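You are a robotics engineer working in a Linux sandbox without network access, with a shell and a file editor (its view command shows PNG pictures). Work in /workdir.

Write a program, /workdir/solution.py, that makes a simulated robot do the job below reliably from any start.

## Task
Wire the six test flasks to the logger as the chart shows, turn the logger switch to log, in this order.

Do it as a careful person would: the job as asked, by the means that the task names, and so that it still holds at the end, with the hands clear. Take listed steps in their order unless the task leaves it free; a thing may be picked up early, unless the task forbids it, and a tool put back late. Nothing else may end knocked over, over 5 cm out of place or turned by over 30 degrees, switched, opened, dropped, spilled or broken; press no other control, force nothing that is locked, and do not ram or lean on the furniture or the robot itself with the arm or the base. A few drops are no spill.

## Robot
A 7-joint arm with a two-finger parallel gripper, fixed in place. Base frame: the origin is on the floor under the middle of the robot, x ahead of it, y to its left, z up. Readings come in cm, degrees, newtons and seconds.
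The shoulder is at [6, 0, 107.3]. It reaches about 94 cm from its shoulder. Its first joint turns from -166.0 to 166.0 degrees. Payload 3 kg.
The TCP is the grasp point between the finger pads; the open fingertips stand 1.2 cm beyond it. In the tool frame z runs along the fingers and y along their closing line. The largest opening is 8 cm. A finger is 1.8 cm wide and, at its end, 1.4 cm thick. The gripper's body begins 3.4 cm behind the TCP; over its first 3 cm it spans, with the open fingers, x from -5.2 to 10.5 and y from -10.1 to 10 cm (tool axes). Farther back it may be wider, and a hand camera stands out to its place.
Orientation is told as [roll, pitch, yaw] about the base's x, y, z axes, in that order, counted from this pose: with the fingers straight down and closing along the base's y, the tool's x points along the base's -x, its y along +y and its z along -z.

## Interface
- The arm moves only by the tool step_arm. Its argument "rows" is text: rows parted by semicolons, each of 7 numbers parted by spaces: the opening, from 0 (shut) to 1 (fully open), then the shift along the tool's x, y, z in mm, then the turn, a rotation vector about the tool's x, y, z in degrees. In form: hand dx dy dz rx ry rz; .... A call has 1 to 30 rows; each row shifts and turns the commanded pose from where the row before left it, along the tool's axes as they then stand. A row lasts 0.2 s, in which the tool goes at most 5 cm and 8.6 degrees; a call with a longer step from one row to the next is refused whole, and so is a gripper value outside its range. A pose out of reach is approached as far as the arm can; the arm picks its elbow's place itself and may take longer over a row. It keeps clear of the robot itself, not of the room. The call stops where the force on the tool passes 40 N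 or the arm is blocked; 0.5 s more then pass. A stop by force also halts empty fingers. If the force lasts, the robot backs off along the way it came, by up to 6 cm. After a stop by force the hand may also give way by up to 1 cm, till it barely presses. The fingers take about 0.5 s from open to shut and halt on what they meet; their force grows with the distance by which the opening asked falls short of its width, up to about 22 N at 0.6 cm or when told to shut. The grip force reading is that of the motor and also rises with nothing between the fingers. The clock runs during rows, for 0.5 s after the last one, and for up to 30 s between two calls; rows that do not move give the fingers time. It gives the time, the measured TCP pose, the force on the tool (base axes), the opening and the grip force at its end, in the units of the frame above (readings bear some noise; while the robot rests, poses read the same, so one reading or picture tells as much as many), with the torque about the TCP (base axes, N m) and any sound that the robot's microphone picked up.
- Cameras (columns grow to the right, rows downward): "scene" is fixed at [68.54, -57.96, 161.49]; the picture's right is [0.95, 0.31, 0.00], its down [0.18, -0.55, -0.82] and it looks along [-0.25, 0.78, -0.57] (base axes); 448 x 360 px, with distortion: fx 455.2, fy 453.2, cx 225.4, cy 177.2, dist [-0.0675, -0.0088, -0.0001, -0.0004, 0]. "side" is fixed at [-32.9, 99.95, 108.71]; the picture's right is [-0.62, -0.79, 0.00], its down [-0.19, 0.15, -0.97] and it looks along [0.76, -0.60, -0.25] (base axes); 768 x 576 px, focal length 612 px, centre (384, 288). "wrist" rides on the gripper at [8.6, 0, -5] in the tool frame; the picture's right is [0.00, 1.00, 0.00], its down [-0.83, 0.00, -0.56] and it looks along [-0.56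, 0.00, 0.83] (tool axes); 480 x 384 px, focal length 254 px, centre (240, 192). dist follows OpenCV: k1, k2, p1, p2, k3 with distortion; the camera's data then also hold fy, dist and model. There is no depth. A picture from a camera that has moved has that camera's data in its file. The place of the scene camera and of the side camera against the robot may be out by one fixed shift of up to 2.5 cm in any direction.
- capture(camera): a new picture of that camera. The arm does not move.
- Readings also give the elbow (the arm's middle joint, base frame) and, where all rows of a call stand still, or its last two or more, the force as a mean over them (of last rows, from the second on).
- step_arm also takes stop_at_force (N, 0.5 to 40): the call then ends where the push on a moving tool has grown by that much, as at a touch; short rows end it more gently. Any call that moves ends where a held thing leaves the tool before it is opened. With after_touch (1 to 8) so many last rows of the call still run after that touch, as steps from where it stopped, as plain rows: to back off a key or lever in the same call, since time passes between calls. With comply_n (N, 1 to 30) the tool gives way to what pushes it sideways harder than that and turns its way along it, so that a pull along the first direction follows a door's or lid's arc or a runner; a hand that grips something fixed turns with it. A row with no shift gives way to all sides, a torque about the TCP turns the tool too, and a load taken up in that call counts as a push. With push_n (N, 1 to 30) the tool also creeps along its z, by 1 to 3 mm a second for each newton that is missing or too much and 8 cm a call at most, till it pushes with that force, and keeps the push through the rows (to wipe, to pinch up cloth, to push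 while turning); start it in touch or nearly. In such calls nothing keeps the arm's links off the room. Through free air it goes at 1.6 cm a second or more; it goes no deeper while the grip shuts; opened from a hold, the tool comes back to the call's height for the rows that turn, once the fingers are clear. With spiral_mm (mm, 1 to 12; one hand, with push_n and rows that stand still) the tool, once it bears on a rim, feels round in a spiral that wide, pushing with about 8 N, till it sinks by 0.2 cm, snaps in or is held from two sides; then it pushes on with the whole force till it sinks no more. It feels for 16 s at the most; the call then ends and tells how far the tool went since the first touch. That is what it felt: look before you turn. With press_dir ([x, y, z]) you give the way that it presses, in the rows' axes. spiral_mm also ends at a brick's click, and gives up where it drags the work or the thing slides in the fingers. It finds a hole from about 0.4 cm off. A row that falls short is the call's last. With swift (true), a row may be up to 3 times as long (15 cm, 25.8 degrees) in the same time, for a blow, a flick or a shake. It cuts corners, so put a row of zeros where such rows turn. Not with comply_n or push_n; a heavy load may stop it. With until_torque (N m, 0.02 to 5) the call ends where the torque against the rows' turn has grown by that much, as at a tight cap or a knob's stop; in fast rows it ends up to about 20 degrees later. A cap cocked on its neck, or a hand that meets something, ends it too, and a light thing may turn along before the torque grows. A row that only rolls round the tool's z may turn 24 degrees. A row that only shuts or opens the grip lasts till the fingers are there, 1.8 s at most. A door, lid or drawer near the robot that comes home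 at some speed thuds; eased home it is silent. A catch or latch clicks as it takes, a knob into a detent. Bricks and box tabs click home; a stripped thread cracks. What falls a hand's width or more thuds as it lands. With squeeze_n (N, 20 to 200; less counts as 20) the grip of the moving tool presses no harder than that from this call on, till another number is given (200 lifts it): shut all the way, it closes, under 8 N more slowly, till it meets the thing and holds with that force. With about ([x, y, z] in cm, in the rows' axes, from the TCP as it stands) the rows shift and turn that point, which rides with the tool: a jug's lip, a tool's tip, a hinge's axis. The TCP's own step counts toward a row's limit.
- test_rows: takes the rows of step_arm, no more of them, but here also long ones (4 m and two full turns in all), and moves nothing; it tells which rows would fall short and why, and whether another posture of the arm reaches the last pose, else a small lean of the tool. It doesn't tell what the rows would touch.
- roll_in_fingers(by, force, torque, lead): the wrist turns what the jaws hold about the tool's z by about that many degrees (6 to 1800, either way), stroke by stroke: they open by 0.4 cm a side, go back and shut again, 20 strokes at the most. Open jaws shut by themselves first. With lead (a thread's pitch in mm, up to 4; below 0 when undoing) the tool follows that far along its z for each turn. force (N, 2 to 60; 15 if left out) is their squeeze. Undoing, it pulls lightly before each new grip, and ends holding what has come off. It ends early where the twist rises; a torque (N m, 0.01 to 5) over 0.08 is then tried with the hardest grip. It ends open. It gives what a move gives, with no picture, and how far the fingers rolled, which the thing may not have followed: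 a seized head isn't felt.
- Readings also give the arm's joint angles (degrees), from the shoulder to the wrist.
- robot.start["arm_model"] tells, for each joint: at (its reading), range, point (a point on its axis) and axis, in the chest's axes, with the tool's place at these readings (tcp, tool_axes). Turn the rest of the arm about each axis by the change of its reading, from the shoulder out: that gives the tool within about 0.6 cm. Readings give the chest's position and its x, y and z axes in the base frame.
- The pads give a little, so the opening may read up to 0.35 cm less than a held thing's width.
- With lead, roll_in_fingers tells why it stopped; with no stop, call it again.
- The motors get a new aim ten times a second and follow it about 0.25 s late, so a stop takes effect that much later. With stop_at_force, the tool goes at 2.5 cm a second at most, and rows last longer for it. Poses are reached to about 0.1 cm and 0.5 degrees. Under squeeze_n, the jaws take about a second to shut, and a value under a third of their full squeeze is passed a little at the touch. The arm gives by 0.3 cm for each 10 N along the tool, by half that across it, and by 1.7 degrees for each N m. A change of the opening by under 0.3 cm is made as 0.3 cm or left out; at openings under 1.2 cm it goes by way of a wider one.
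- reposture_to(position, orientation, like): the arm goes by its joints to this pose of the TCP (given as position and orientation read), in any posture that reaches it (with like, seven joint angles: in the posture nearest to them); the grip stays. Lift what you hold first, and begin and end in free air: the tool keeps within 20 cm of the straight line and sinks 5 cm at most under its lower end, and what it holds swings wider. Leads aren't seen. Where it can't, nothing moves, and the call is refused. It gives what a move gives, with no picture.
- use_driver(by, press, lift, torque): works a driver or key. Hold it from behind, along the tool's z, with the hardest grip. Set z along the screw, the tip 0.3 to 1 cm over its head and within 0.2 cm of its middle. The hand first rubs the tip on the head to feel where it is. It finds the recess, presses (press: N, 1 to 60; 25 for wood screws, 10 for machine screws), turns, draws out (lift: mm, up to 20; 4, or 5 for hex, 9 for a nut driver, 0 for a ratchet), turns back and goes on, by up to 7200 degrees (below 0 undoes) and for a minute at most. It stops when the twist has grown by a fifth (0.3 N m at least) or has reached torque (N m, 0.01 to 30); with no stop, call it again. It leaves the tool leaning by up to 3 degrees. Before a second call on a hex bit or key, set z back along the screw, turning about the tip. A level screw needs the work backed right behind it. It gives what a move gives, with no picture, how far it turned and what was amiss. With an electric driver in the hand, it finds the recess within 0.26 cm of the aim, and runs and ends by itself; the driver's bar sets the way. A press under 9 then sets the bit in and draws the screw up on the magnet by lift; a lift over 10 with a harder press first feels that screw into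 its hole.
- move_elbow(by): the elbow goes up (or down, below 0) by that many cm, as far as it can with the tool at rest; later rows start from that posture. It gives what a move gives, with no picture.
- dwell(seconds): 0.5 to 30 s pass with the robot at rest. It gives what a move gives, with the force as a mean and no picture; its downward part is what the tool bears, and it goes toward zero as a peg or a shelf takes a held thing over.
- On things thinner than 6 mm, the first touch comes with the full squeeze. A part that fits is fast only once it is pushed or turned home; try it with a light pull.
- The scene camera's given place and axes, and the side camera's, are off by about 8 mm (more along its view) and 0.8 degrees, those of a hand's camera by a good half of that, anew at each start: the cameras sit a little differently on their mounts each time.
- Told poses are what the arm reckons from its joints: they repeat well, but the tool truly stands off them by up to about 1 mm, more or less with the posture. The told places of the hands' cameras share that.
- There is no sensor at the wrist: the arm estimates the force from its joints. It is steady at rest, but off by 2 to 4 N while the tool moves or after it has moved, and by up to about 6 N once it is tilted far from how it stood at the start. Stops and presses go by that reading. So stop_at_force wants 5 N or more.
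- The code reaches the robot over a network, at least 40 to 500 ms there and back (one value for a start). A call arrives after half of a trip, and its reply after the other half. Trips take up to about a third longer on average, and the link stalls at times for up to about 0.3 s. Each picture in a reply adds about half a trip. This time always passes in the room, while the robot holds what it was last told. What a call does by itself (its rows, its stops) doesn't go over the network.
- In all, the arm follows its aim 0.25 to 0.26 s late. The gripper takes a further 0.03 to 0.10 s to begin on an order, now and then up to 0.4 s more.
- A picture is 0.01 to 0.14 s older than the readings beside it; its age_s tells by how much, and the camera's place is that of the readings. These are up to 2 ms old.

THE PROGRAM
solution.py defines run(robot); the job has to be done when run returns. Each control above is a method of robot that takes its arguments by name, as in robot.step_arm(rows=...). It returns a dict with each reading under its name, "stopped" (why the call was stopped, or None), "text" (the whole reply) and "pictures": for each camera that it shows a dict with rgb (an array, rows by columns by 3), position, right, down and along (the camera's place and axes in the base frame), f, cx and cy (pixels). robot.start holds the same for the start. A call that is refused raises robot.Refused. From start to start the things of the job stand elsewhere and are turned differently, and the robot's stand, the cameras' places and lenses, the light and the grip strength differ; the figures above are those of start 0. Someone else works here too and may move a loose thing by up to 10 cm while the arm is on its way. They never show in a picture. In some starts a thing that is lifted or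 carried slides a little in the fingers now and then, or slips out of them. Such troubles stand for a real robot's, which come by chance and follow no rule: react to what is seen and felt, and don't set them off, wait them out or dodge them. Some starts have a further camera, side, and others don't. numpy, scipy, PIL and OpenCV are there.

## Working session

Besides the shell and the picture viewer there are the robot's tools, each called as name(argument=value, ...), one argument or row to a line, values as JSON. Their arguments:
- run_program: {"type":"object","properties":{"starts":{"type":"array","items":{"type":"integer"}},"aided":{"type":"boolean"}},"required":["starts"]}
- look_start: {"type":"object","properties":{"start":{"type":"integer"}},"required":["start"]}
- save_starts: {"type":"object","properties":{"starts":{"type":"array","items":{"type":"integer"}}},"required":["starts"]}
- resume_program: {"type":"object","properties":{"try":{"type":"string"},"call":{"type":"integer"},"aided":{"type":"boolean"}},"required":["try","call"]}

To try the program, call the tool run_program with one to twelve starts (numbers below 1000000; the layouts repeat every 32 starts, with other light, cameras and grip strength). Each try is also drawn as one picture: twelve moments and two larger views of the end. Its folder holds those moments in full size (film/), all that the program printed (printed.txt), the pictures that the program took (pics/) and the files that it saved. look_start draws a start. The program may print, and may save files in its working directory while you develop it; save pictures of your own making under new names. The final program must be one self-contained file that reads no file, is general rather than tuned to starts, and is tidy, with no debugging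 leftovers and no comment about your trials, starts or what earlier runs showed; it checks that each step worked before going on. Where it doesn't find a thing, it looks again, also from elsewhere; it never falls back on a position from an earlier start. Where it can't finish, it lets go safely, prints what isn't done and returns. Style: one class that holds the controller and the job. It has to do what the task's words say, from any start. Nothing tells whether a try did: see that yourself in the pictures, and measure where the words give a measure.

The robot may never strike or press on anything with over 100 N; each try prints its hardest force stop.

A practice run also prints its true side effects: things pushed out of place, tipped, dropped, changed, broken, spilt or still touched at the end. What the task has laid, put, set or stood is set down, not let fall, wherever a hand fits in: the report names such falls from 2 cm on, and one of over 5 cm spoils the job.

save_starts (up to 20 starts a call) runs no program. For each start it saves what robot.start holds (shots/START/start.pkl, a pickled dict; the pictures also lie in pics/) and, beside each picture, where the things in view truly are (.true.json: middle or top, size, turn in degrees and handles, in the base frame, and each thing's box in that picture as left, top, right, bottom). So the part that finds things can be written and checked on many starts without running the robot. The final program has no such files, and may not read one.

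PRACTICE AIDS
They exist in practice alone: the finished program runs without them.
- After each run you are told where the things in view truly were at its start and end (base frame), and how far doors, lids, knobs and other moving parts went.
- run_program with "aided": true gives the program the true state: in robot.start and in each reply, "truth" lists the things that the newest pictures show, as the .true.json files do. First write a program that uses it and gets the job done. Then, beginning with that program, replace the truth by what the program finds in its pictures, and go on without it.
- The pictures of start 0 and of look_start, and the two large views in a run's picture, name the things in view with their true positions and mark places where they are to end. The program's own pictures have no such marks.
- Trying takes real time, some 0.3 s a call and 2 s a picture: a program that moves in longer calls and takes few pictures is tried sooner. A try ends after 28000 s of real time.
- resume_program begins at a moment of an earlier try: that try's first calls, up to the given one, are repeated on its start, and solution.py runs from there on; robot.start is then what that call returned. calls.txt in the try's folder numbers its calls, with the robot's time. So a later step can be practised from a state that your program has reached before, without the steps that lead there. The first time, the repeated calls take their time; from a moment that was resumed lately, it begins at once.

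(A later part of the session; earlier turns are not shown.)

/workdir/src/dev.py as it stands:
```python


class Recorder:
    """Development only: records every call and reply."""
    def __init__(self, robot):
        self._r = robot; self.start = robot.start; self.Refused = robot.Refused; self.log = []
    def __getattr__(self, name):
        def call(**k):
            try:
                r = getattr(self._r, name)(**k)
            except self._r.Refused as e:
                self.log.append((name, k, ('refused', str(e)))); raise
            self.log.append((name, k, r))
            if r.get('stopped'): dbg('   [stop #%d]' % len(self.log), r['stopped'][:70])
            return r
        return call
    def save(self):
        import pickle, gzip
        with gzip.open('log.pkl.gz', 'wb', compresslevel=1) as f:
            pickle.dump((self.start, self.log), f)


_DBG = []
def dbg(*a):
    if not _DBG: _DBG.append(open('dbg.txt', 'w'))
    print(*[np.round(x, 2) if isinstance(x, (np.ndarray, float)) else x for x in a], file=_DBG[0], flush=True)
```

run_program(
  starts=[29,0,6,13,23,30,16],
)

```text
start 29: the program ran to its end; ended at 370 s after 228 calls; force stops 0; side effects: none; picture: runs/012_start29/film.png
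truly, at the start (base frame, cm): red lead middle [9.0, 57.1, 73.2]; red plug middle [7.5, 81.4, 73.6], turned -50.0 degrees; red plug middle [32.6, 50.9, 73.6], turned -52.0 degrees; yellow lead middle [7.4, 55.3, 73.4]; yellow plug middle [5.8, 74.2, 73.6], turned -54.0 degrees; yellow plug middle [25.9, 50.4, 73.6], turned -49.0 degrees; green lead middle [15.3, 62.0, 73.3]; green plug middle [13.1, 76.0, 73.6], turned -45.0 degrees; green plug middle [29.3, 60.0, 73.6], turned -45.0 degrees; blue lead middle [42.7, 28.6, 73.3]; blue plug middle [54.8, 21.2, 73.6], turned -68.0 degrees; blue plug middle [46.4, 42.3, 73.6], turned -68.0 degrees; white lead middle [41.4, 23.8, 73.2]; white plug middle [60.2, 19.6, 73.6], turned -49.0 degrees; white plug middle [39.8, 43.0, 73.6], turned -49.0 degrees; orange lead middle [40.1, 36.9, 73.5]
truly, at the end (base frame, cm): red lead middle [14.5, 61.8, 77.2]; red plug middle [15.1, 81.6, 88.0], turned -45.0 degrees; red plug middle [37.0, 59.7, 77.0], turned -45.0 degrees; yellow lead middle [22.2, 58.9, 78.8]; yellow plug middle [21.1, 75.6, 88.0], turned -45.0 degrees; yellow plug middle [39.9, 56.9, 77.0], turned -45.0 degrees; green lead middle [23.4, 59.9, 80.6]; green plug middle [27.1, 69.6, 88.0], turned -45.0 degrees; green plug middle [34.2, 62.5, 77.0], turned -45.0 degrees; blue lead middle [46.9, 37.7, 79.1]; blue plug middle [55.4, 41.3, 88.0], turned -45.0 degrees; blue plug middle [48.4, 48.4, 77.0], turned -45.0 degrees; white lead middle [45.6, 37.4, 77.7]; white plug middle [61.4, 35.3, 88.0], turned -45.0 degrees; white plug middle [42.7, 54.0, 77.0], turned -45.0 degrees; orange lead middle [51.1, 32.6, 77.4]

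start 0: the program ran to its end; ended at 376 s after 227 calls; force stops 0; side effects: none; picture: runs/012_start0/film.png
truly, at the start (base frame, cm): red lead middle [13.0, 52.9, 71.7]; red plug middle [10.5, 76.7, 73.6], turned -48.0 degrees; red plug middle [36.7, 47.1, 73.6], turned -48.0 degrees; yellow lead middle [20.4, 59.5, 73.2]; yellow plug middle [16.4, 78.3, 73.6], turned -42.0 degrees; yellow plug middle [39.2, 57.2, 73.6], turned -40.0 degrees; green lead middle [21.9, 57.3, 73.5]; green plug middle [14.0, 69.5, 73.7], turned -19.0 degrees; green plug middle [35.6, 60.7, 73.6], turned -21.0 degrees; blue lead middle [54.4, 26.9, 73.3]; blue plug middle [68.5, 28.4, 73.6], turned -31.0 degrees; blue plug middle [49.0, 40.0, 73.6], turned -31.0 degrees; white lead middle [51.8, 27.6, 73.2]; white plug middle [70.8, 24.3, 73.6], turned -46.0 degrees; white plug middle [49.2, 46.7, 73.6], turned -46.0 degrees; orange lead middle [48.2, 27.6, 73.2]
truly, at the end (base frame, cm): red lead middle [22.2, 61.2, 77.3]; red plug middle [22.2, 81.6, 88.0], turned -45.0 degrees; red plug middle [44.1, 59.7, 77.0], turned -45.0 degrees; yellow lead middle [30.2, 59.2, 78.5]; yellow plug middle [28.2, 75.6, 88.0], turned -45.0 degrees; yellow plug middle [46.9, 56.8, 77.0], turned -45.0 degrees; green lead middle [30.6, 60.7, 79.4]; green plug middle [34.2, 69.6, 88.0], turned -45.0 degrees; green plug middle [41.3, 62.5, 77.0], turned -45.0 degrees; blue lead middle [53.6, 37.5, 79.6]; blue plug middle [62.5, 41.3, 88.0], turned -45.0 degrees; blue plug middle [55.4, 48.4, 77.0], turned -45.0 degrees; white lead middle [52.1, 37.4, 78.0]; white plug middle [68.5, 35.3, 88.0], turned -46.0 degrees; white plug middle [49.8, 54.0, 77.0], turned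 -45.0 degrees; orange lead middle [55.5, 30.5, 76.3]

start 6: the program ran to its end; ended at 638 s after 340 calls; force stops 0; side effects: none; picture: runs/012_start6/film.png
truly, at the start (base frame, cm): red lead middle [-0.2, 55.9, 73.2]; red plug middle [-2.4, 80.1, 73.6], turned -49.0 degrees; red plug middle [23.5, 50.3, 73.6], turned -49.0 degrees; yellow lead middle [2.5, 57.3, 73.2]; yellow plug middle [1.2, 76.5, 73.6], turned -50.0 degrees; yellow plug middle [21.2, 52.7, 73.6], turned -50.0 degrees; green lead middle [11.5, 59.1, 73.3]; green plug middle [4.4, 71.3, 73.6], turned -23.0 degrees; green plug middle [25.3, 62.4, 73.6], turned -23.0 degrees; blue lead middle [27.3, 28.7, 73.5]; blue plug middle [41.3, 28.6, 73.6], turned -36.0 degrees; blue plug middle [23.1, 42.6, 73.6], turned -34.0 degrees; white lead middle [34.5, 23.8, 73.3]; white plug middle [51.4, 18.9, 73.6], turned -44.0 degrees; white plug middle [33.8, 44.2, 73.6], turned -48.0 degrees; orange lead middle [36.4, 23.3, 73.3]
truly, at the end (base frame, cm): red lead middle [7.7, 61.6, 77.3]; red plug middle [8.1, 81.6, 88.0], turned -45.0 degrees; red plug middle [30.0, 59.7, 77.0], turned -45.0 degrees; yellow lead middle [15.3, 59.2, 78.3]; yellow plug middle [14.0, 75.5, 88.0], turned -45.0 degrees; yellow plug middle [32.8, 56.8, 77.0], turned -45.0 degrees; green lead middle [16.3, 59.9, 80.6]; green plug middle [20.1, 69.6, 88.0], turned -45.0 degrees; green plug middle [27.2, 62.5, 77.0], turned -45.0 degrees; blue lead middle [34.7, 35.3, 74.0]; blue plug middle [38.5, 36.9, 73.6], turned -5.0 degrees; blue plug middle [41.3, 48.4, 77.0], turned -45.0 degrees; white lead middle [37.8, 36.2, 78.1]; white plug middle [54.4, 35.3, 88.0], turned -45.0 degrees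; white plug middle [35.6, 54.0, 77.0], turned -45.0 degrees; orange lead middle [42.1, 29.6, 77.7]

start 13: the program ran to its end; ended at 402 s after 245 calls; force stops 1, the hardest at 40 N; side effects: none; picture: runs/012_start13/film.png
truly, at the start (base frame, cm): red lead middle [-0.9, 53.5, 73.2]; red plug middle [-3.1, 77.7, 73.6], turned -49.0 degrees; red plug middle [22.8, 47.8, 73.6], turned -49.0 degrees; yellow lead middle [-2.6, 44.8, 72.4]; yellow plug middle [1.3, 63.8, 73.7], turned -62.0 degrees; yellow plug middle [14.0, 35.4, 73.6], turned -66.0 degrees; green lead middle [2.8, 58.1, 73.3]; green plug middle [0.1, 72.1, 73.6], turned -43.0 degrees; green plug middle [16.8, 56.7, 73.6], turned -43.0 degrees; blue lead middle [32.7, 23.7, 73.3]; blue plug middle [46.7, 21.3, 73.6], turned -46.0 degrees; blue plug middle [31.0, 37.8, 73.6], turned -46.0 degrees; white lead middle [30.6, 19.9, 73.3]; white plug middle [50.2, 18.4, 73.6], turned -42.0 degrees; white plug middle [26.4, 37.9, 73.7], turned -45.0 degrees; orange lead middle [29.2, 23.3, 73.3]
truly, at the end (base frame, cm): red lead middle [4.2, 58.0, 77.2]; red plug middle [4.5, 78.1, 88.0], turned -46.0 degrees; red plug middle [26.4, 56.1, 77.0], turned -45.0 degrees; yellow lead middle [12.5, 57.4, 77.6]; yellow plug middle [10.5, 72.0, 88.0], turned -45.0 degrees; yellow plug middle [29.3, 53.3, 77.0], turned -45.0 degrees; green lead middle [12.9, 57.0, 79.6]; green plug middle [16.5, 66.0, 88.0], turned -46.0 degrees; green plug middle [23.6, 59.0, 77.0], turned -45.0 degrees; blue lead middle [35.2, 34.8, 79.5]; blue plug middle [44.8, 37.8, 88.0], turned -45.0 degrees; blue plug middle [37.8, 44.8, 77.0], turned -45.0 degrees; white lead middle [33.8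, 34.4, 79.2]; white plug middle [50.8, 31.8, 88.0], turned -45.0 degrees; white plug middle [32.1, 50.5, 77.0], turned -45.0 degrees; orange lead middle [39.3, 28.4, 82.0]

start 23: the program ran to its end; ended at 367 s after 239 calls; force stops 0; side effects: none; picture: runs/012_start23/film.png
truly, at the start (base frame, cm): red lead middle [19.9, 52.2, 73.2]; red plug middle [16.9, 76.4, 73.6], turned -47.0 degrees; red plug middle [43.8, 47.5, 73.6], turned -47.0 degrees; yellow lead middle [19.7, 51.9, 73.2]; yellow plug middle [17.9, 71.0, 73.6], turned -49.0 degrees; yellow plug middle [38.5, 47.6, 73.6], turned -49.0 degrees; green lead middle [28.6, 54.2, 73.3]; green plug middle [24.2, 67.6, 73.6], turned -35.0 degrees; green plug middle [42.7, 54.6, 73.6], turned -35.0 degrees; blue lead middle [54.3, 19.8, 73.3]; blue plug middle [68.5, 19.3, 73.6], turned -39.0 degrees; blue plug middle [50.8, 33.6, 73.6], turned -39.0 degrees; white lead middle [52.1, 21.1, 73.2]; white plug middle [70.8, 16.4, 73.6], turned -50.0 degrees; white plug middle [51.0, 40.4, 73.6], turned -51.0 degrees; orange lead middle [51.2, 17.7, 73.2]
truly, at the end (base frame, cm): red lead middle [26.9, 58.8, 77.9]; red plug middle [25.7, 78.1, 88.0], turned -45.0 degrees; red plug middle [47.7, 56.1, 77.0], turned -45.0 degrees; yellow lead middle [32.5, 55.6, 78.2]; yellow plug middle [31.7, 72.0, 88.0], turned -45.0 degrees; yellow plug middle [50.5, 53.3, 77.0], turned -45.0 degrees; green lead middle [34.0, 56.4, 80.6]; green plug middle [37.7, 66.0, 88.0], turned -45.0 degrees; green plug middle [44.8, 59.0, 77.0], turned -45.0 degrees; blue lead middle [57.1, 34.0, 79.7]; blue plug middle [66.0, 37.7, 88.0], turned -45.0 degrees; blue plug middle [59.0,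 44.8, 77.0], turned -45.0 degrees; white lead middle [55.8, 33.5, 78.2]; white plug middle [72.1, 31.7, 88.0], turned -45.0 degrees; white plug middle [53.3, 50.5, 77.0], turned -45.0 degrees; orange lead middle [57.8, 25.6, 77.3]

start 30: the program ran to its end; ended at 379 s after 239 calls; force stops 0; side effects: none; picture: runs/012_start30/film.png
truly, at the start (base frame, cm): red lead middle [31.5, 38.5, 71.7]; red plug middle [45.3, 58.5, 73.6], turned -90.0 degrees; red plug middle [45.4, 19.0, 73.6], turned -90.0 degrees; yellow lead middle [37.0, 38.6, 73.2]; yellow plug middle [49.4, 53.3, 73.6], turned -94.0 degrees; yellow plug middle [47.3, 22.3, 73.6], turned -94.0 degrees; green lead middle [42.2, 31.6, 73.3]; green plug middle [43.0, 45.7, 73.6], turned -57.0 degrees; green plug middle [55.5, 26.8, 73.6], turned -57.0 degrees; blue lead middle [38.4, -8.9, 73.4]; blue plug middle [48.6, -18.8, 73.6], turned -82.0 degrees; blue plug middle [45.2, 3.3, 73.7], turned -83.0 degrees; white lead middle [42.3, 3.1, 73.2]; white plug middle [49.7, -14.7, 73.6], turned -103.0 degrees; white plug middle [57.0, 15.5, 73.6], turned -104.0 degrees; orange lead middle [32.7, -5.7, 72.4]
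truly, at the end (base frame, cm): red lead middle [43.9, 37.7, 77.3]; red plug middle [58.4, 52.0, 88.0], turned -90.0 degrees; red plug middle [58.4, 21.0, 77.0], turned -90.0 degrees; yellow lead middle [48.0, 30.5, 78.7]; yellow plug middle [58.4, 43.5, 88.0], turned -90.0 degrees; yellow plug middle [58.4, 17.0, 77.0], turned -90.0 degrees; green lead middle [49.2, 31.2, 79.8]; green plug middle [58.4, 35.0, 88.0], turned -90.0 degrees; green plug middle [58.4, 25.0, 77.0], turned -90.0 degrees; blue lead middle [49.8, -1.8, 79.3]; blue plug middle [58.4, -5.0, 88.0], turned -90.0 degrees; blue plug middle [58.4, 5.0, 77.0], turned -90.0 degrees; white lead middle [47.7, -1.1, 78.3]; white plug middle [58.4, -13.5, 88.0], turned -90.0 degrees; white plug middle [58.4, 13.0, 77.0], turned -90.0 degrees; orange lead middle [44.0, -6.7, 77.3]

start 16: the program ran to its end; ended at 429 s after 265 calls; force stops 0; side effects: none; picture: runs/012_start16/film.png
truly, at the start (base frame, cm): red lead middle [30.3, 17.9, 73.2]; red plug middle [23.7, 41.4, 73.6], turned -39.0 degrees; red plug middle [54.6, 16.8, 73.6], turned -39.0 degrees; yellow lead middle [30.8, 34.8, 73.3]; yellow plug middle [33.4, 54.7, 73.6], turned -64.0 degrees; yellow plug middle [47.0, 26.7, 73.6], turned -64.0 degrees; green lead middle [39.5, 22.9, 73.3]; green plug middle [34.8, 36.2, 73.6], turned -34.0 degrees; green plug middle [53.6, 23.6, 73.6], turned -34.0 degrees; blue lead middle [69.2, -12.6, 73.4]; blue plug middle [82.2, -8.5, 73.6], turned -18.0 degrees; blue plug middle [62.7, -0.4, 73.6], turned -25.0 degrees; white lead middle [64.3, -9.0, 73.3]; white plug middle [83.0, -13.9, 73.6], turned -50.0 degrees; white plug middle [63.2, 10.1, 73.6],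 turned -52.0 degrees; orange lead middle [64.0, -7.8, 73.3]
truly, at the end (base frame, cm): red lead middle [38.5, 25.7, 76.0]; red plug middle [36.3, 46.2, 88.0], turned -45.0 degrees; red plug middle [58.3, 24.3, 77.0], turned -45.0 degrees; yellow lead middle [44.4, 23.0, 78.8]; yellow plug middle [42.3, 40.2, 88.0], turned -45.0 degrees; yellow plug middle [61.1, 21.5, 77.0], turned -45.0 degrees; green lead middle [44.6, 24.5, 80.6]; green plug middle [48.3, 34.2, 88.0], turned -45.0 degrees; green plug middle [55.4, 27.1, 77.0], turned -45.0 degrees; blue lead middle [67.1, 2.2, 80.4]; blue plug middle [76.6, 5.9, 88.0], turned -45.0 degrees; blue plug middle [69.6, 13.0, 77.0], turned -45.0 degrees; white lead middle [66.3, 1.1, 78.3]; white plug middle [82.6, -0.1, 88.0], turned -45.0 degrees; white plug middle [63.9, 18.7, 77.0], turned -45.0 degrees; orange lead middle [67.5, -5.4, 77.5]
```

```bash
cd /workdir && python3 summ.py 012 14
```

```text
012_start0 ['RESULT [] tries 12 moves 1'] 
     @49 PARK orange [ -4.22 -2.24 -10.88] [-15. -2.] 0.17 0.28
012_start6 ["RESULT ['flask D'] tries 16 moves 9"] 
     @19 TOW green [-2.95 11.24 20.42] [-10. 16.] [-6.7 9.62 18.92] 4.1 0.26 0.9
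     @61 PARK orange [-10.93 -2.81 6.79] [-16. -1.] 0.14 0.34
     @103 PARK red [-12.79 4.01 -4.63] [-16. 0.] 0.22 0.09
     @222 TOW blue [-14.88 -26.17 -3.6 ] [-10. -20.] [-19.44 -25.93 -21.61] 4.6 0.08 1.44
     @234 TOW blue [-12.23 -20.53 18.79] [-10. -16.] [-21.51 -19.88 133.56] 10.1 0.4 0.59
     @247 blue D t0: BAD GRIP 2.35 6.49
     @255 TOW blue [-11.21 -13.88 35.87] [-10. -19.] [-19.3 -16.78 -13.63] 9.1 0.26 1.83
     TOW blue: BAD GRIP 1.65 5.29
     @263 TOW blue [-11.22 -13.92 35.22] [-10. -19.] [-21.52 -15.75 130.51] 11.6 0.37 1.79
     @276 blue D t1: BAD GRIP 2.44 6.6
     @284 TOW blue [-11.83 -16.11 38.73] [-10. -21.] [-20.65 -19.57 -9.27] 10.1 0.33 1.7
     TOW blue: BAD GRIP 1.65 5.28
     @292 TOW blue [-11.86 -16.09 39.77] [-10. -21.] [-22.61 -18.87 -41.54] 12.1 0.39 1.58
     TOW blue: BAD GRIP 1.57 5.3
012_start13 ['RESULT [] tries 12 moves 2'] 
     @64 white 4 t0: SPIRAL [-0.04 0.05 0.24] [-1.4, -1.3, -0.9] snap
     @80 yellow 3 t0: SPIRAL [-0.04 0.07 0.21] [-0.7, -1.1, -1.2] snap
     @96 TOW orange [ -2.99 -6.26 -29.2 ] [-10. -20.] [-11.66 -1.12 -26.2 ] 10.1 0.55 3.04
     @123 yellow B t0: SPIRAL [0.12 0.02 0.25] [-1.6, 0.8, -0.4] snap
     @139 green C t0: SPIRAL [0.12 0.02 0.23] [-0.6, -1.4, 0.7] snap
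     @155 red A t0: SPIRAL [0.12 0.05 0.24] [-0.1, -1.6, -1.0] snap
     @201 TOW blue [-14.44 -26.51 -25.75] [-11. -31.] [-18.58 -24.51 -34.75] 4.6 0.27 0.62
     TOW blue: [stop #207] 1: F at 40 N (the
012_start16 ['RESULT [] tries 12 moves 4'] 
     @79 PARK orange [-4.92 -2.37 -1.57] [-15. 0.] 0.11 0.26
     @136 TOW yellow [-3.4 40.98 23.85] [-10. 35.] [-7.75 38.41 34.35] 5.1 0.56 4.61
     @163 TOW yellow [-11.26 35.19 4.55] [-11. 30.] [-19.02 33.34 36.05] 8.1 0.56 1.08
     @190 blue D t0: SPIRAL [0.25 0.1 0.05] [0.1, -0.6, 0.6] snap
     @206 white E t0: SPIRAL [0.2 0.11 0.07] [-0.8, -0.8, 0.9] snap
     @222 TOW orange [ -6.92 -41.76 -8.05] [-12. -40.] [-11.96 -41. -8.05] 5.1 0.43 0.94
012_start23 ['RESULT [] tries 12 moves 2'] 
     @64 PARK orange [-12.28 -3.83 0.55] [-17. -2.] 0.05 0.29
     @106 TOW yellow [-14.15 6.51 -4.19] [-12. 2.] [-20.24 6.85 -5.69] 6.1 0.37 3.57
012_start29 ['RESULT [] tries 12 moves 1'] 
     @19 TOW white [-11.4 -7.63 -0.44] [-19. -7.] [-15.97 -7.34 -3.44] 4.6 0.15 0.74
     @151 red A t0: SPIRAL [ 0.36 -0.04 0.14] [-0.4, -1.2, -0.1] snap
012_start30 ['RESULT [] tries 12 moves 2'] 
     @49 white 4 t0: hover 52 None None
     @64 TOW green [-4.33 11.74 31.61] [-10. 17.] [-8.11 9.17 26.37] 4.6 0.26 3.04
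     @106 TOW red [-14.74 3.98 -1.91] [-20. 4.] [-18.83 4.06 1.09] 4.1 0.15 0.75
```

```bash
cd /workdir; ls; wc -l src/*; cat build.sh
```

```text
D.pkl
H.pkl
S.pkl
__pycache__
ba0.pkl
ba0.py
build.sh
coarse0.py
core.py
fix0.pkl
lib0.py
mont.py
pics
rp.py
runs
shots
show.py
solution.py
src
start0
summ.py
t1.py
t10.py
t11.py
t12.py
t13.py
t14.py
t15.py
t16.py
t17.py
t18.py
t2.py
t3.py
t4.py
t5.py
t6.py
t7.py
t8.py
t9.py
v
   96 src/00_head.py
   77 src/10_motion.py
   56 src/20_camera.py
  172 src/30_rig.py
   92 src/35_chart.py
  128 src/40_plugs.py
   41 src/45_held.py
   22 src/47_cables.py
  191 src/50_plan.py
  218 src/60_job.py
   26 src/dev.py
   71 src/main_first.py
    7 src/main_job.py
   18 src/main_probe.py
   12 src/main_survey.py
 1227 total
#!/bin/bash
# build.sh main  -> solution.py
cd /workdir
if [ "$1" = final ]; then cat src/[0-9]*.py src/main_final.py | grep -v -E '^\s*dbg\(|# dev$' > solution.py
else cat src/[0-9]*.py src/dev.py src/main_$1.py > solution.py; fi
(cat src/[0-9]*.py; echo; echo 'def dbg(*a): pass') > core.py
python3 -m py_compile solution.py
```

```bash
cd /workdir; cat src/00_head.py src/10_motion.py src/20_camera.py
```

```text
"""Wire six test flasks to a logger as the chart shows, then turn the logger's switch to LOG.

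Lengths are in cm and angles in degrees. Nearly everything is worked out in the rig frame: its
origin is on the bench under the middle of the logger's front, x points into the logger, y to
the left and z up.
"""
from functools import partial
from itertools import product
from types import SimpleNamespace

import cv2
import numpy as np
from scipy import ndimage
from scipy.optimize import least_squares, linear_sum_assignment
from scipy.spatial import cKDTree
from scipy.spatial.transform import Rotation


def turn(axis, angle):
    return Rotation.from_euler(axis, angle, degrees=True).as_matrix()


def grid(xs, ys, zs):
    return np.array([(x, y, z) for x in xs for y in ys for z in zs], float)


def ramp(value, low, high):
    return np.clip((value - low) / (high - low), 0, 1)


def wrap(angle):
    return (angle + 180) % 360 - 180


def sample(image, uv):
    """Bilinear values of an image at pixel places of any shape (..., 2)."""
    at = [uv[..., 1], uv[..., 0]]
    if image.ndim == 2:
        return ndimage.map_coordinates(image, at, order=1, mode='nearest')
    return np.stack([sample(image[..., k], uv) for k in range(image.shape[2])], -1)


class Stuck(Exception):
    """The job cannot be carried on."""


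class Wirer:
    # The rig's dimensions.
    BENCH_HEIGHT = 73.0
    CHANNELS = grid([0], [10, 6, 2, -2, -6, -10], [4.0])
    FLASKS = grid([-0.05], [37, 28.5, 20, -20, -28.5, -37], [15.0])
    KNOB = np.array([6.0, 0.0, 11.2])
    EDGE = -30.0
    CHART_COLUMNS = (-0.92, 2.16)
    SOLIDS = np.array([[(0, -13, -1), (12, 13, 8.2)], [(-0.2, 16.5, -1), (10, 40.5, 18)], [(-0.2, -40.5, -1), (10, -16.5, 18)],
                       [(-1.3, 15.5, -1), (10, 41.5, 0.9)], [(-1.3, -41.5, -1), (10, -15.5, 0.9)]])
    # Half the size of a plug's body, and the leads' colours as multiples of the bench's.
    PLUG = np.array([1.5, 0.65, 0.65])
    PLUG_ROUNDING = 0.15
    CABLE = 0.22
    SLEEVE = ((-1.5, 0.43), (-2.6, 0.22))
    COLOURS = {'red': (2.28, 0.57, 0.43), 'orange': (2.72, 1.09, 0.33), 'yellow': (2.67, 1.72, 0.38),
               'green': (0.70, 1.35, 0.63), 'blue': (0.66, 0.88, 1.42), 'white': (2.77, 2.10, 1.73)}
    BLACK = (0.46, 0.36, 0.31)
    # The robot's dimensions.
    SHOULDER = np.array([6.0, 0.0, 107.3])
    FINGERS_DOWN = np.diag([-1.0, 1.0, -1.0])
    HAND = np.r_[grid([-1.7, 1.7], [-10.1, -7.5, 7.5, 10.1], [-4, -9]),
                 grid([-2.8, 2.8], [-5, -2.5, 2.5, 5], [-4.5, -9]),
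                 grid([-5.2], [-1.7, 0, 1.7], [-4.3, -9]), grid([10.5], [-2, 0, 2], [-5.5, -8]),
                 grid([-0.9, 0.9], [-2.4, 0, 2.4], [1.3])]
    GRIP_Z = 1.85
    GRIPPED = 1.23
    PINCH_Z = 1.4
    PINCH_OPENING = 1.6
    PINCHED = 0.35
    UNSAFE = 3.0
    REACH = 69.0
    # Where the TCP stands, and the hand's tilt, to look over the bench.
    LOOKOUTS = [((-15, y, 24), -14) for y in (0, 31, -31)] + [((-8, y, 26), -5) for y in (0, 20, -20, 42, -42)]

    def __init__(self, robot):
        self.robot = robot
        self.reading = robot.start
        self.origin, self.axes = np.zeros(3), np.eye(3)
        self.aim = self.measured()
        self.opening = robot.start['grip_width']
        self.mount = np.zeros(6)
        self.bench = None
        self.sockets = []
        self.heard = set()
        self.missed = []
        self.moves = dict.fromkeys(self.COLOURS, 0)
        place, axes = self.camera_data(robot.start['pictures']['wrist'])
        self.tool_in_camera = (self.aim[0] - place) @ axes, axes.T @ self.aim[1]

    # ---------------------------------------------------------------- motion

    def measured(self):
        """The TCP's place and axes in the base frame."""
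        axes = Rotation.from_euler('xyz', self.reading['orientation'], degrees=True).as_matrix()
        return np.array(self.reading['position'], float), axes @ self.FINGERS_DOWN

    def tool(self):
        """The TCP's place and axes in the rig frame."""
        place, axes = self.measured()
        return (place - self.origin) @ self.axes, self.axes.T @ axes

    def hand(self, yaw=0.0, tilt=0.0, roll=0.0):
        """Tool axes in the rig frame; tilt swings the fingertips ahead, roll to the left."""
        return turn('z', yaw) @ turn('x', roll) @ turn('y', -tilt) @ self.FINGERS_DOWN

    def stretch(self, place, axes):
        """The least distance from shoulder to wrist that a tool pose needs."""
        flange = self.origin + self.axes @ (place - 20.7 * axes[:, 2]) - self.SHOULDER
        along = flange @ self.axes @ axes[:, 2]
        return np.hypot(np.sqrt(max(flange @ flange - along ** 2, 0)) - 8.8, along)

    def headroom(self, place, axes, retreat=0):
        """How far the hand stays from the logger, the flask racks and the plugs that stick in them, in
        a tool pose and while it draws back from there along its fingers."""
        solids = np.array([*self.SOLIDS, *(socket.place + [[-4.1, -1.3, -0.65], [0, 1.3, 0.65]]
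                                           for socket in self.sockets if socket.filled)])
        points = (place + (self.HAND[:, None] - grid([0], [0], np.arange(retreat + 1))).reshape(-1, 3) @ axes.T)[:, None]
        return np.maximum(solids[:, 0] - points, points - solids[:, 1]).max(2).min()

    def send(self, rows, **options):
        """Runs rows of (shift in cm, turn), both in tool axes. Tells whether they all ran."""
        for first in range(0, len(rows), 30):
            part = rows[first:first + 30]
            text = '; '.join(' '.join(f'{v:.4f}' for v in (min(self.opening / 8, 1), *shift * 10, *rotation))
                             for shift, rotation in part)
            self.reading = self.robot.step_arm(rows=text, **options)
            self.heard.update(sound for sound in ('snap', 'click') if sound in str(self.reading.get('heard')))
            place, axes = self.aim
            for shift, rotation in part:
                place = place + axes @ shift
                axes = axes @ Rotation.from_rotvec(rotation, degrees=True).as_matrix()
            self.aim = place, axes
            if self.reading['stopped']:
                self.aim = self.measured()
                return False
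        return True

    def move(self, *poses, step=4.0, swing=7.0, settle=False, **options):
        """Goes in straight lines through tool poses (place, axes) of the rig frame. With settle,
        the arm comes to full rest, and later moves count from where it then stands."""
        rows, (place, axes) = [], self.aim
        for goal, goal_axes in poses:
            goal, goal_axes = self.origin + self.axes @ np.asarray(goal, float), self.axes @ goal_axes
            rotation = Rotation.from_matrix(axes.T @ goal_axes).as_rotvec(degrees=True)
            count = int(max(np.linalg.norm(goal - place) / step, np.linalg.norm(rotation) / swing)) + 1
            for k in range(count):
                now = axes @ Rotation.from_rotvec(rotation * k / count, degrees=True).as_matrix()
                rows.append((now.T @ (goal - place) / count, rotation / count))
            place, axes = goal, goal_axes
        arrived = self.send(rows + [(np.zeros(3), np.zeros(3))] * 2 * settle, **options)
        if settle:
            self.aim = self.measured()
        return arrived

    def shift(self, by, **options):
        """Shifts the commanded pose by a vector of the rig frame."""
        place, axes = self.aim
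        return self.move(((place - self.origin) @ self.axes + by, self.axes.T @ axes), **options)

    def grip(self, opening):
        """Opens or shuts the fingers and tells how far apart they ended."""
        self.opening = opening
        if not self.send([(np.zeros(3), np.zeros(3))]):
            self.send([(np.zeros(3), np.zeros(3))])
        return self.reading['grip_width']

    # ---------------------------------------------------------------- cameras

    @staticmethod
    def camera_data(picture):
        left, _, right = np.linalg.svd(np.array([picture[k] for k in ('right', 'down', 'along')], float).T)
        return np.array(picture['position'], float), left @ right

    def view(self, picture, on_hand=True):
        """A picture with its camera's told pose and the fingers' opening."""
        rgb, (place, axes) = np.asarray(picture['rgb'], np.float32), self.camera_data(picture)
        return SimpleNamespace(
            rgb=rgb, grey=rgb.mean(2), place=place, axes=axes, on_hand=on_hand, dist=picture.get('dist'),
            focal=np.array([picture['f'], picture.get('fy', picture['f'])]),
            centre=np.array([picture['cx'], picture['cy']]) - 0.5, width=self.reading['grip_width'])

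    def look(self, camera='wrist'):
        return self.view(self.robot.capture(camera=camera)['pictures'][camera], camera == 'wrist')

    def camera(self, view):
        """The camera's place and axes in the rig frame, with its mounting error taken out."""
        place, axes = view.place, view.axes
        if view.on_hand:
            place = place + axes @ self.mount[:3]
            axes = axes @ Rotation.from_rotvec(self.mount[3:], degrees=True).as_matrix()
        return (place - self.origin) @ self.axes, self.axes.T @ axes

    def tool_of(self, view):
        """The tool's pose in the rig frame when a picture was taken."""
        place, axes = self.tool_in_camera
        return (view.place + view.axes @ place - self.origin) @ self.axes, self.axes.T @ view.axes @ axes

    def project(self, view, points):
        place, axes = self.camera(view)
        local = (points - place) @ axes
        flat = local[..., :2] / np.maximum(local[..., 2:], 0.5)
        if view.dist is not None:
            r2 = np.minimum((flat ** 2).sum(-1, keepdims=True), 1)
            flat = flat * (1 + view.dist[0] * r2 + view.dist[1] * r2 ** 2)
        return flat * view.focal + view.centre

    def pixels_per_cm(self, view, point):
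        place, axes = self.camera(view)
        return view.focal[0] / max((point - place) @ axes[:, 2], 1)

    def on_plane(self, view, uv, axis, value):
        """Where the wrist camera's rays meet the plane on which one rig coordinate has a value."""
        place, axes = self.camera(view)
        flat = (np.asarray(uv, float) - view.centre) / view.focal
        rays = np.concatenate([flat, np.ones_like(flat[..., :1])], -1) @ axes.T
        return place + rays * ((value - place[axis]) / rays[..., axis])[..., None]

    @staticmethod
    def inside(view, uv, margin=0):
        size = np.array(view.grey.shape[::-1])
        return np.all((uv >= margin) & (uv <= size - 1 - margin), -1)
```

```bash
cd /workdir; cat src/50_plan.py
```

```text
    # ---------------------------------------------------------------- planning

    def survey(self, place, tilt):
        """Looks down on the bench from a place. Gives the picture, with the loose plugs and their cables."""
        self.opening = 8
        self.travel(place, self.hand(0, tilt))
        view = self.look()
        if self.bench is None:
            self.learn_bench(view)
        wanted = [colour for colour in self.COLOURS if any(s.colour == colour and not s.filled for s in self.sockets)]
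        view.plugs = self.loose_plugs(self.paint(view), wanted)
        for plug in view.plugs:
            plug.cable = self.trace(view, plug.colour, self.along(plug.pose, -2.6), [plug.pose[3] + 180])
        dbg('survey', len(self.robot.log), ' '.join('%s(%.1f,%.1f,%.0f)%.2f' % (p.colour[:2], *p.pose[[0, 1, 3]], p.score) for p in view.plugs))
        return view

    @staticmethod
    def along(pose, ahead, aside=0):
        """A point ahead of a lying plug's middle, or of a point of a cable."""
        return pose[:3] + turn('z', pose[3]) @ [ahead, aside, 0]

    def foreign(self, view, colour, points):
        """How much of other leads than one a picture shows at some points."""
        return sample(view.leads - view.colour[colour], self.project(view, points))

    def grip_pose(self, pose, grip):
        """The tool pose that takes a lying plug in a given way."""
        return np.r_[self.along(pose, grip.ahead, grip.aside)[:2], self.GRIP_Z], self.hand(pose[3], grip.tilt)

    def awkwardness(self, place, axes):
        """A cost for a tool pose on the bench that is close to the rig or far from the shoulder."""
        return self.UNSAFE * max(ramp(self.headroom(place, axes, 16), 0.8, 0.15) ** 2,
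                                 ramp(self.stretch(place, axes), self.REACH, self.REACH + 2.5) ** 2)

    def roll_for(self, socket, tilt):
        """The least roll of the hand that brings a socket well within reach, and the stretch left."""
        for roll in np.array([0, 8, 15]) * np.sign(socket.place[1]):
            stretch = self.stretch(socket.place + [-1.2, 0, 1.2], self.hand(0, tilt, roll))
            if stretch < self.REACH - 1:
                break
        return roll, stretch

    def crowding(self, view, plug, centre, axes, opening):
        """A cost for other plugs that lie where the open fingers are to come down."""
        cost = 0
        for other in view.plugs:
            if other is not plug:
                body = other.pose[:3] + grid(np.linspace(-2.2, 1.5, 10), [-0.65, 0, 0.65], [0]) @ turn('z', other.pose[3]).T
                x, y, _ = np.abs((body - centre) @ axes).T
                cost += 1.5 * ramp(np.maximum(x - 0.9, y - opening / 2 - 1.4).min(), 0.3, -0.4)
        return cost

    def clutter(self, view, plug, grip):
        """How much of other leads lies over a plug, between it and the fingers, or under the fingers."""
        axes, inner = turn('z', plug.pose[3]), grip.opening / 2
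        centre = self.along(plug.pose, grip.ahead + 0.25, grip.aside) * [1, 1, 0]
        zones = ((2, np.linspace(0.75, inner + 0.2, 4), [0.6, 1.6, 3]), (1, np.linspace(inner, inner + 1.4, 7), [0.6, 1.6]))
        cost = sum(weight * self.foreign(view, plug.colour, centre + grid(
            np.linspace(-1.1, 1.1, 9), np.r_[asides, -asides], heights) @ axes.T).mean() for weight, asides, heights in zones)
        top = plug.pose[:3] + grid(np.linspace(-2.5, 2.5, 21), [-0.4, 0, 0.4], [0.7]) @ axes.T
        return cost + 6 * self.foreign(view, plug.colour, top).mean() + self.crowding(view, plug, centre, axes, grip.opening)

    def best_grip(self, view, plug, socket=None):
        """The way to take a plug that best keeps clear of everything else and reaches its socket."""
        grips = []
        for tilt, ahead in product((12, 20, 24), (-0.5, -0.1, -0.9, -1.2)):
            cost = self.awkwardness(*self.grip_pose(plug.pose, SimpleNamespace(tilt=tilt, ahead=ahead, aside=0)))
            cost += 0.008 * (tilt - 12) + 0.15 * abs(ahead + 0.5) + self.UNSAFE * (abs(plug.pose[3] - 15) > 80)
            if socket:
                cost += 0.3 * ramp(self.roll_for(socket, tilt)[1], self.REACH - 2, self.REACH + 1)
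            for opening, aside in ((2.4, 0), (2.0, 0), (2.2, -0.2), (2.2, 0.2)):
                grip = SimpleNamespace(tilt=tilt, ahead=ahead, aside=aside, opening=opening)
                grip.cost = cost + 0.2 * (2.4 - opening + abs(aside)) + self.clutter(view, plug, grip)
                grips.append(grip)
        grip = min(grips, key=lambda grip: grip.cost)
        if any(colour == plug.colour and np.linalg.norm(place - plug.pose[:3]) < 1 for colour, place in self.missed):
            grip.cost += 1.5
        return grip

    def pinned(self, view, plug):
        """A cost for other leads that cross over a plug's cable and would be lifted with it."""
        behind = 0.5 * np.arange(len(plug.cable))
        over = ramp(self.foreign(view, plug.colour, plug.cable), 0.3, 0.6)
        return (over * np.interp(behind, [3, 7, 20, 30], [0.8, 0.35, 0.15, 0])).max()

    @staticmethod
    def trail(plug, tail, drop):
        """Where a plug's cable is likely to lie once its tail is at some place, so high above the bench:
        straight back at first, then straight to the first point of it that is not pulled along."""
        back = 2 + min(drop, 4)
        bend = tail[:2] - [back, 0]
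        needed = back + 0.5 * drop + np.linalg.norm(plug.cable[:, :2] - bend, axis=1)
        enough = np.r_[0.5 * np.arange(len(needed) - 1) >= needed[:-1], True]
        return np.r_[np.linspace(tail[:2] + [3, 0], bend, 16), np.linspace(bend, plug.cable[enough.argmax(), :2], 60)]

    @staticmethod
    def burial(trail, places):
        """How surely a cable on some trail comes to lie on plugs at some places."""
        return ramp(cKDTree(trail).query(places[..., :2])[0], 3.2, 1.4)

    def walled_in(self, plug, socket):
        """Whether a plug in a socket would keep the hand from a loose plug."""
        def room():
            return max(self.headroom(*self.grip_pose(plug.pose, SimpleNamespace(tilt=tilt, ahead=-1.0, aside=0)), 16)
                       for tilt in (12, 24))

        before, socket.filled = room(), True
        after, socket.filled = room(), False
        return after < min(0.6, before - 0.1)

    def assess(self, view, socket):
        """What it would take to fill a socket now, and which other plug would suffer most. None if no
        plug of its colour is in the picture."""
        own = [plug for plug in view.plugs if plug.colour == socket.colour]
        if not own:
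            return None
        plug = min(own, key=lambda plug: np.linalg.norm(plug.pose[:2] - socket.place[:2]))
        option = SimpleNamespace(socket=socket, plug=plug, grip=self.best_grip(view, plug, socket), harm=0, victim=None,
                                 trail=self.trail(plug, socket.place - [4.1, 0, 0], socket.place[2]))
        option.trouble = option.grip.cost + self.pinned(view, plug)
        others = [other for other in view.plugs if other.colour != plug.colour]
        harms = [self.burial(option.trail, other.pose) + self.walled_in(other, socket) for other in others]
        if others:
            option.harm, option.victim = sum(harms), others[np.argmax(harms)]
        option.delay = (0.1 * socket.tries - 0.01 * plug.pose[0] + 0.005 * abs(socket.place[1])
                        + 0.1 * max(abs(plug.pose[1] - socket.place[1]) - 24, 0))
        dbg('    %s grip %.2f pinned %.2f harm %.2f %s delay %.2f' % (plug.colour, option.grip.cost, option.trouble - option.grip.cost, option.harm, option.victim and option.victim.colour, option.delay), '#v')
        return option

    def best_pinch(self, view, plug):
        """Where best to take a plug's cable: near the plug, clear of other leads and beyond those
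        that cross it. None if there is no such place."""
        cable, pinches = plug.cable, []
        crossed = ramp(self.foreign(view, plug.colour, cable), 0.3, 0.6)
        for k in np.flatnonzero(self.open_bench(view, cable - [1.5, 0, 0]) & self.open_bench(view, cable)):
            if not 3 <= k < len(cable) - 2:
                continue
            ahead = cable[k - 2] - cable[k + 2]
            heading = np.degrees(np.arctan2(ahead[1], ahead[0]))
            yaw = (heading + 45) % 180 - 45
            axes = turn('z', yaw)
            fingers = cable[k] + grid(np.linspace(-1.2, 1.2, 9), np.linspace(-2.2, 2.2, 15), [0]) @ axes.T
            own = sample(view.colour[plug.colour], self.project(view, cable[k - 2:k + 3])).mean()
            cost = (0.02 * k + 8 * self.foreign(view, plug.colour, fingers).mean() + 2 * (1 - own)
                    + 0.5 * crossed[k:k + 12].max() + self.crowding(view, plug, cable[k], axes, self.PINCH_OPENING)
                    + sum(colour == plug.colour and np.linalg.norm(place - cable[k]) < 2 for colour, place in self.missed))
            for tilt in (0, 15):
                place = np.r_[cable[k, :2], self.PINCH_Z]
                pinches.append(SimpleNamespace(
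                    pose=np.r_[cable[k], yaw], tilt=tilt, behind=2.6 + 0.5 * k, flipped=abs(wrap(heading - yaw)) > 90,
                    cost=cost + 0.005 * tilt + self.awkwardness(place, self.hand(yaw, tilt))))
        return min((pinch for pinch in pinches if pinch.cost < self.UNSAFE), key=lambda pinch: pinch.cost, default=None)

    def parking_place(self, view, plug, trails, behind):
        """A free place for a plug that is held so far behind its middle, clear of the other leads and
        of the trails that they are going to take."""
        xs, ys = np.arange(self.EDGE, 0, 0.25), np.arange(-50, 50, 0.25)
        cells = grid(xs, ys, [self.CABLE]).reshape(len(xs), len(ys), 3)
        taken = (self.foreign(view, plug.colour, cells) > 0.4) | ~self.inside(view, self.project(view, cells))
        obstacles = cKDTree(np.r_[cells[taken][:, :2], plug.cable[30:, :2]])
        places = grid(np.arange(-21, -9.5), np.round(plug.pose[1]) + np.arange(-14, 15), [self.PLUG[2]])
        room = obstacles.query(places[:, None, :2] + [[-2.5, 0], [-1, 0], [0.5, 0], [2.5, 0]])[0].min(1)
        shifts = np.linalg.norm(places - plug.pose[:3], axis=1)
        costs = (2 * ramp(room, 3.2, 0.5) + 0.03 * shifts + ramp(shifts, 5, 2) + ramp(np.abs(places[:, 1]), 40, 43)
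                 + 0.3 * np.maximum(self.EDGE + 2 + behind - places[:, 0], 0))
        for trail in trails:
            costs += 1.5 * ramp(cKDTree(trail).query(places[:, :2])[0], 5, 1.5)
        for socket in self.sockets:
            if socket.filled and socket.colour == plug.colour:
                spans = np.linalg.norm(np.r_[plug.pose[None, :3], places] - socket.place, axis=1)
                costs += 0.3 * np.maximum(spans[1:] - max(spans[0] + 2, 24), 0)
        others = np.array([other.pose for other in view.plugs if other is not plug]).reshape(-1, 6)
        best = np.argsort(costs)[:40]
        extras = [self.burial(self.trail(plug, places[k] - [2.6, 0, 0], 0), others).sum()
                  + self.awkwardness(places[k] + [0, 0, 1.2], self.hand(0, 20)) for k in best]
        return places[best[np.argmin(costs[best] + extras)]]

    def loose_end(self, view, socket):
        """A stand-in for a plug that does not show: the end of its cable as far as that can be followed."""
        cells = grid(np.arange(self.EDGE, 0, 0.3), np.arange(-54, 54, 0.3), [self.CABLE])
        own = cv2.GaussianBlur(view.colour[socket.colour], (0, 0), 2)
        found = sample(own, self.project(view, cells)) * self.open_bench(view, cells)
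        cable = cells[[found.argmax()]]
        for _ in range(2):
            cable = self.trace(view, socket.colour, cable[-1], np.arange(0, 360, 15), 70)
        fixed = [s.place for s in self.sockets if s.filled and s.colour == socket.colour]
        gaps = np.linalg.norm(cable[[0, -1]] - (fixed[0] if fixed else socket.place), axis=1)
        if (gaps[0] < gaps[1]) == bool(fixed):
            cable = cable[::-1]
        return SimpleNamespace(colour=socket.colour, pose=np.r_[cable[0], 0, 0, 0], cable=cable)
```

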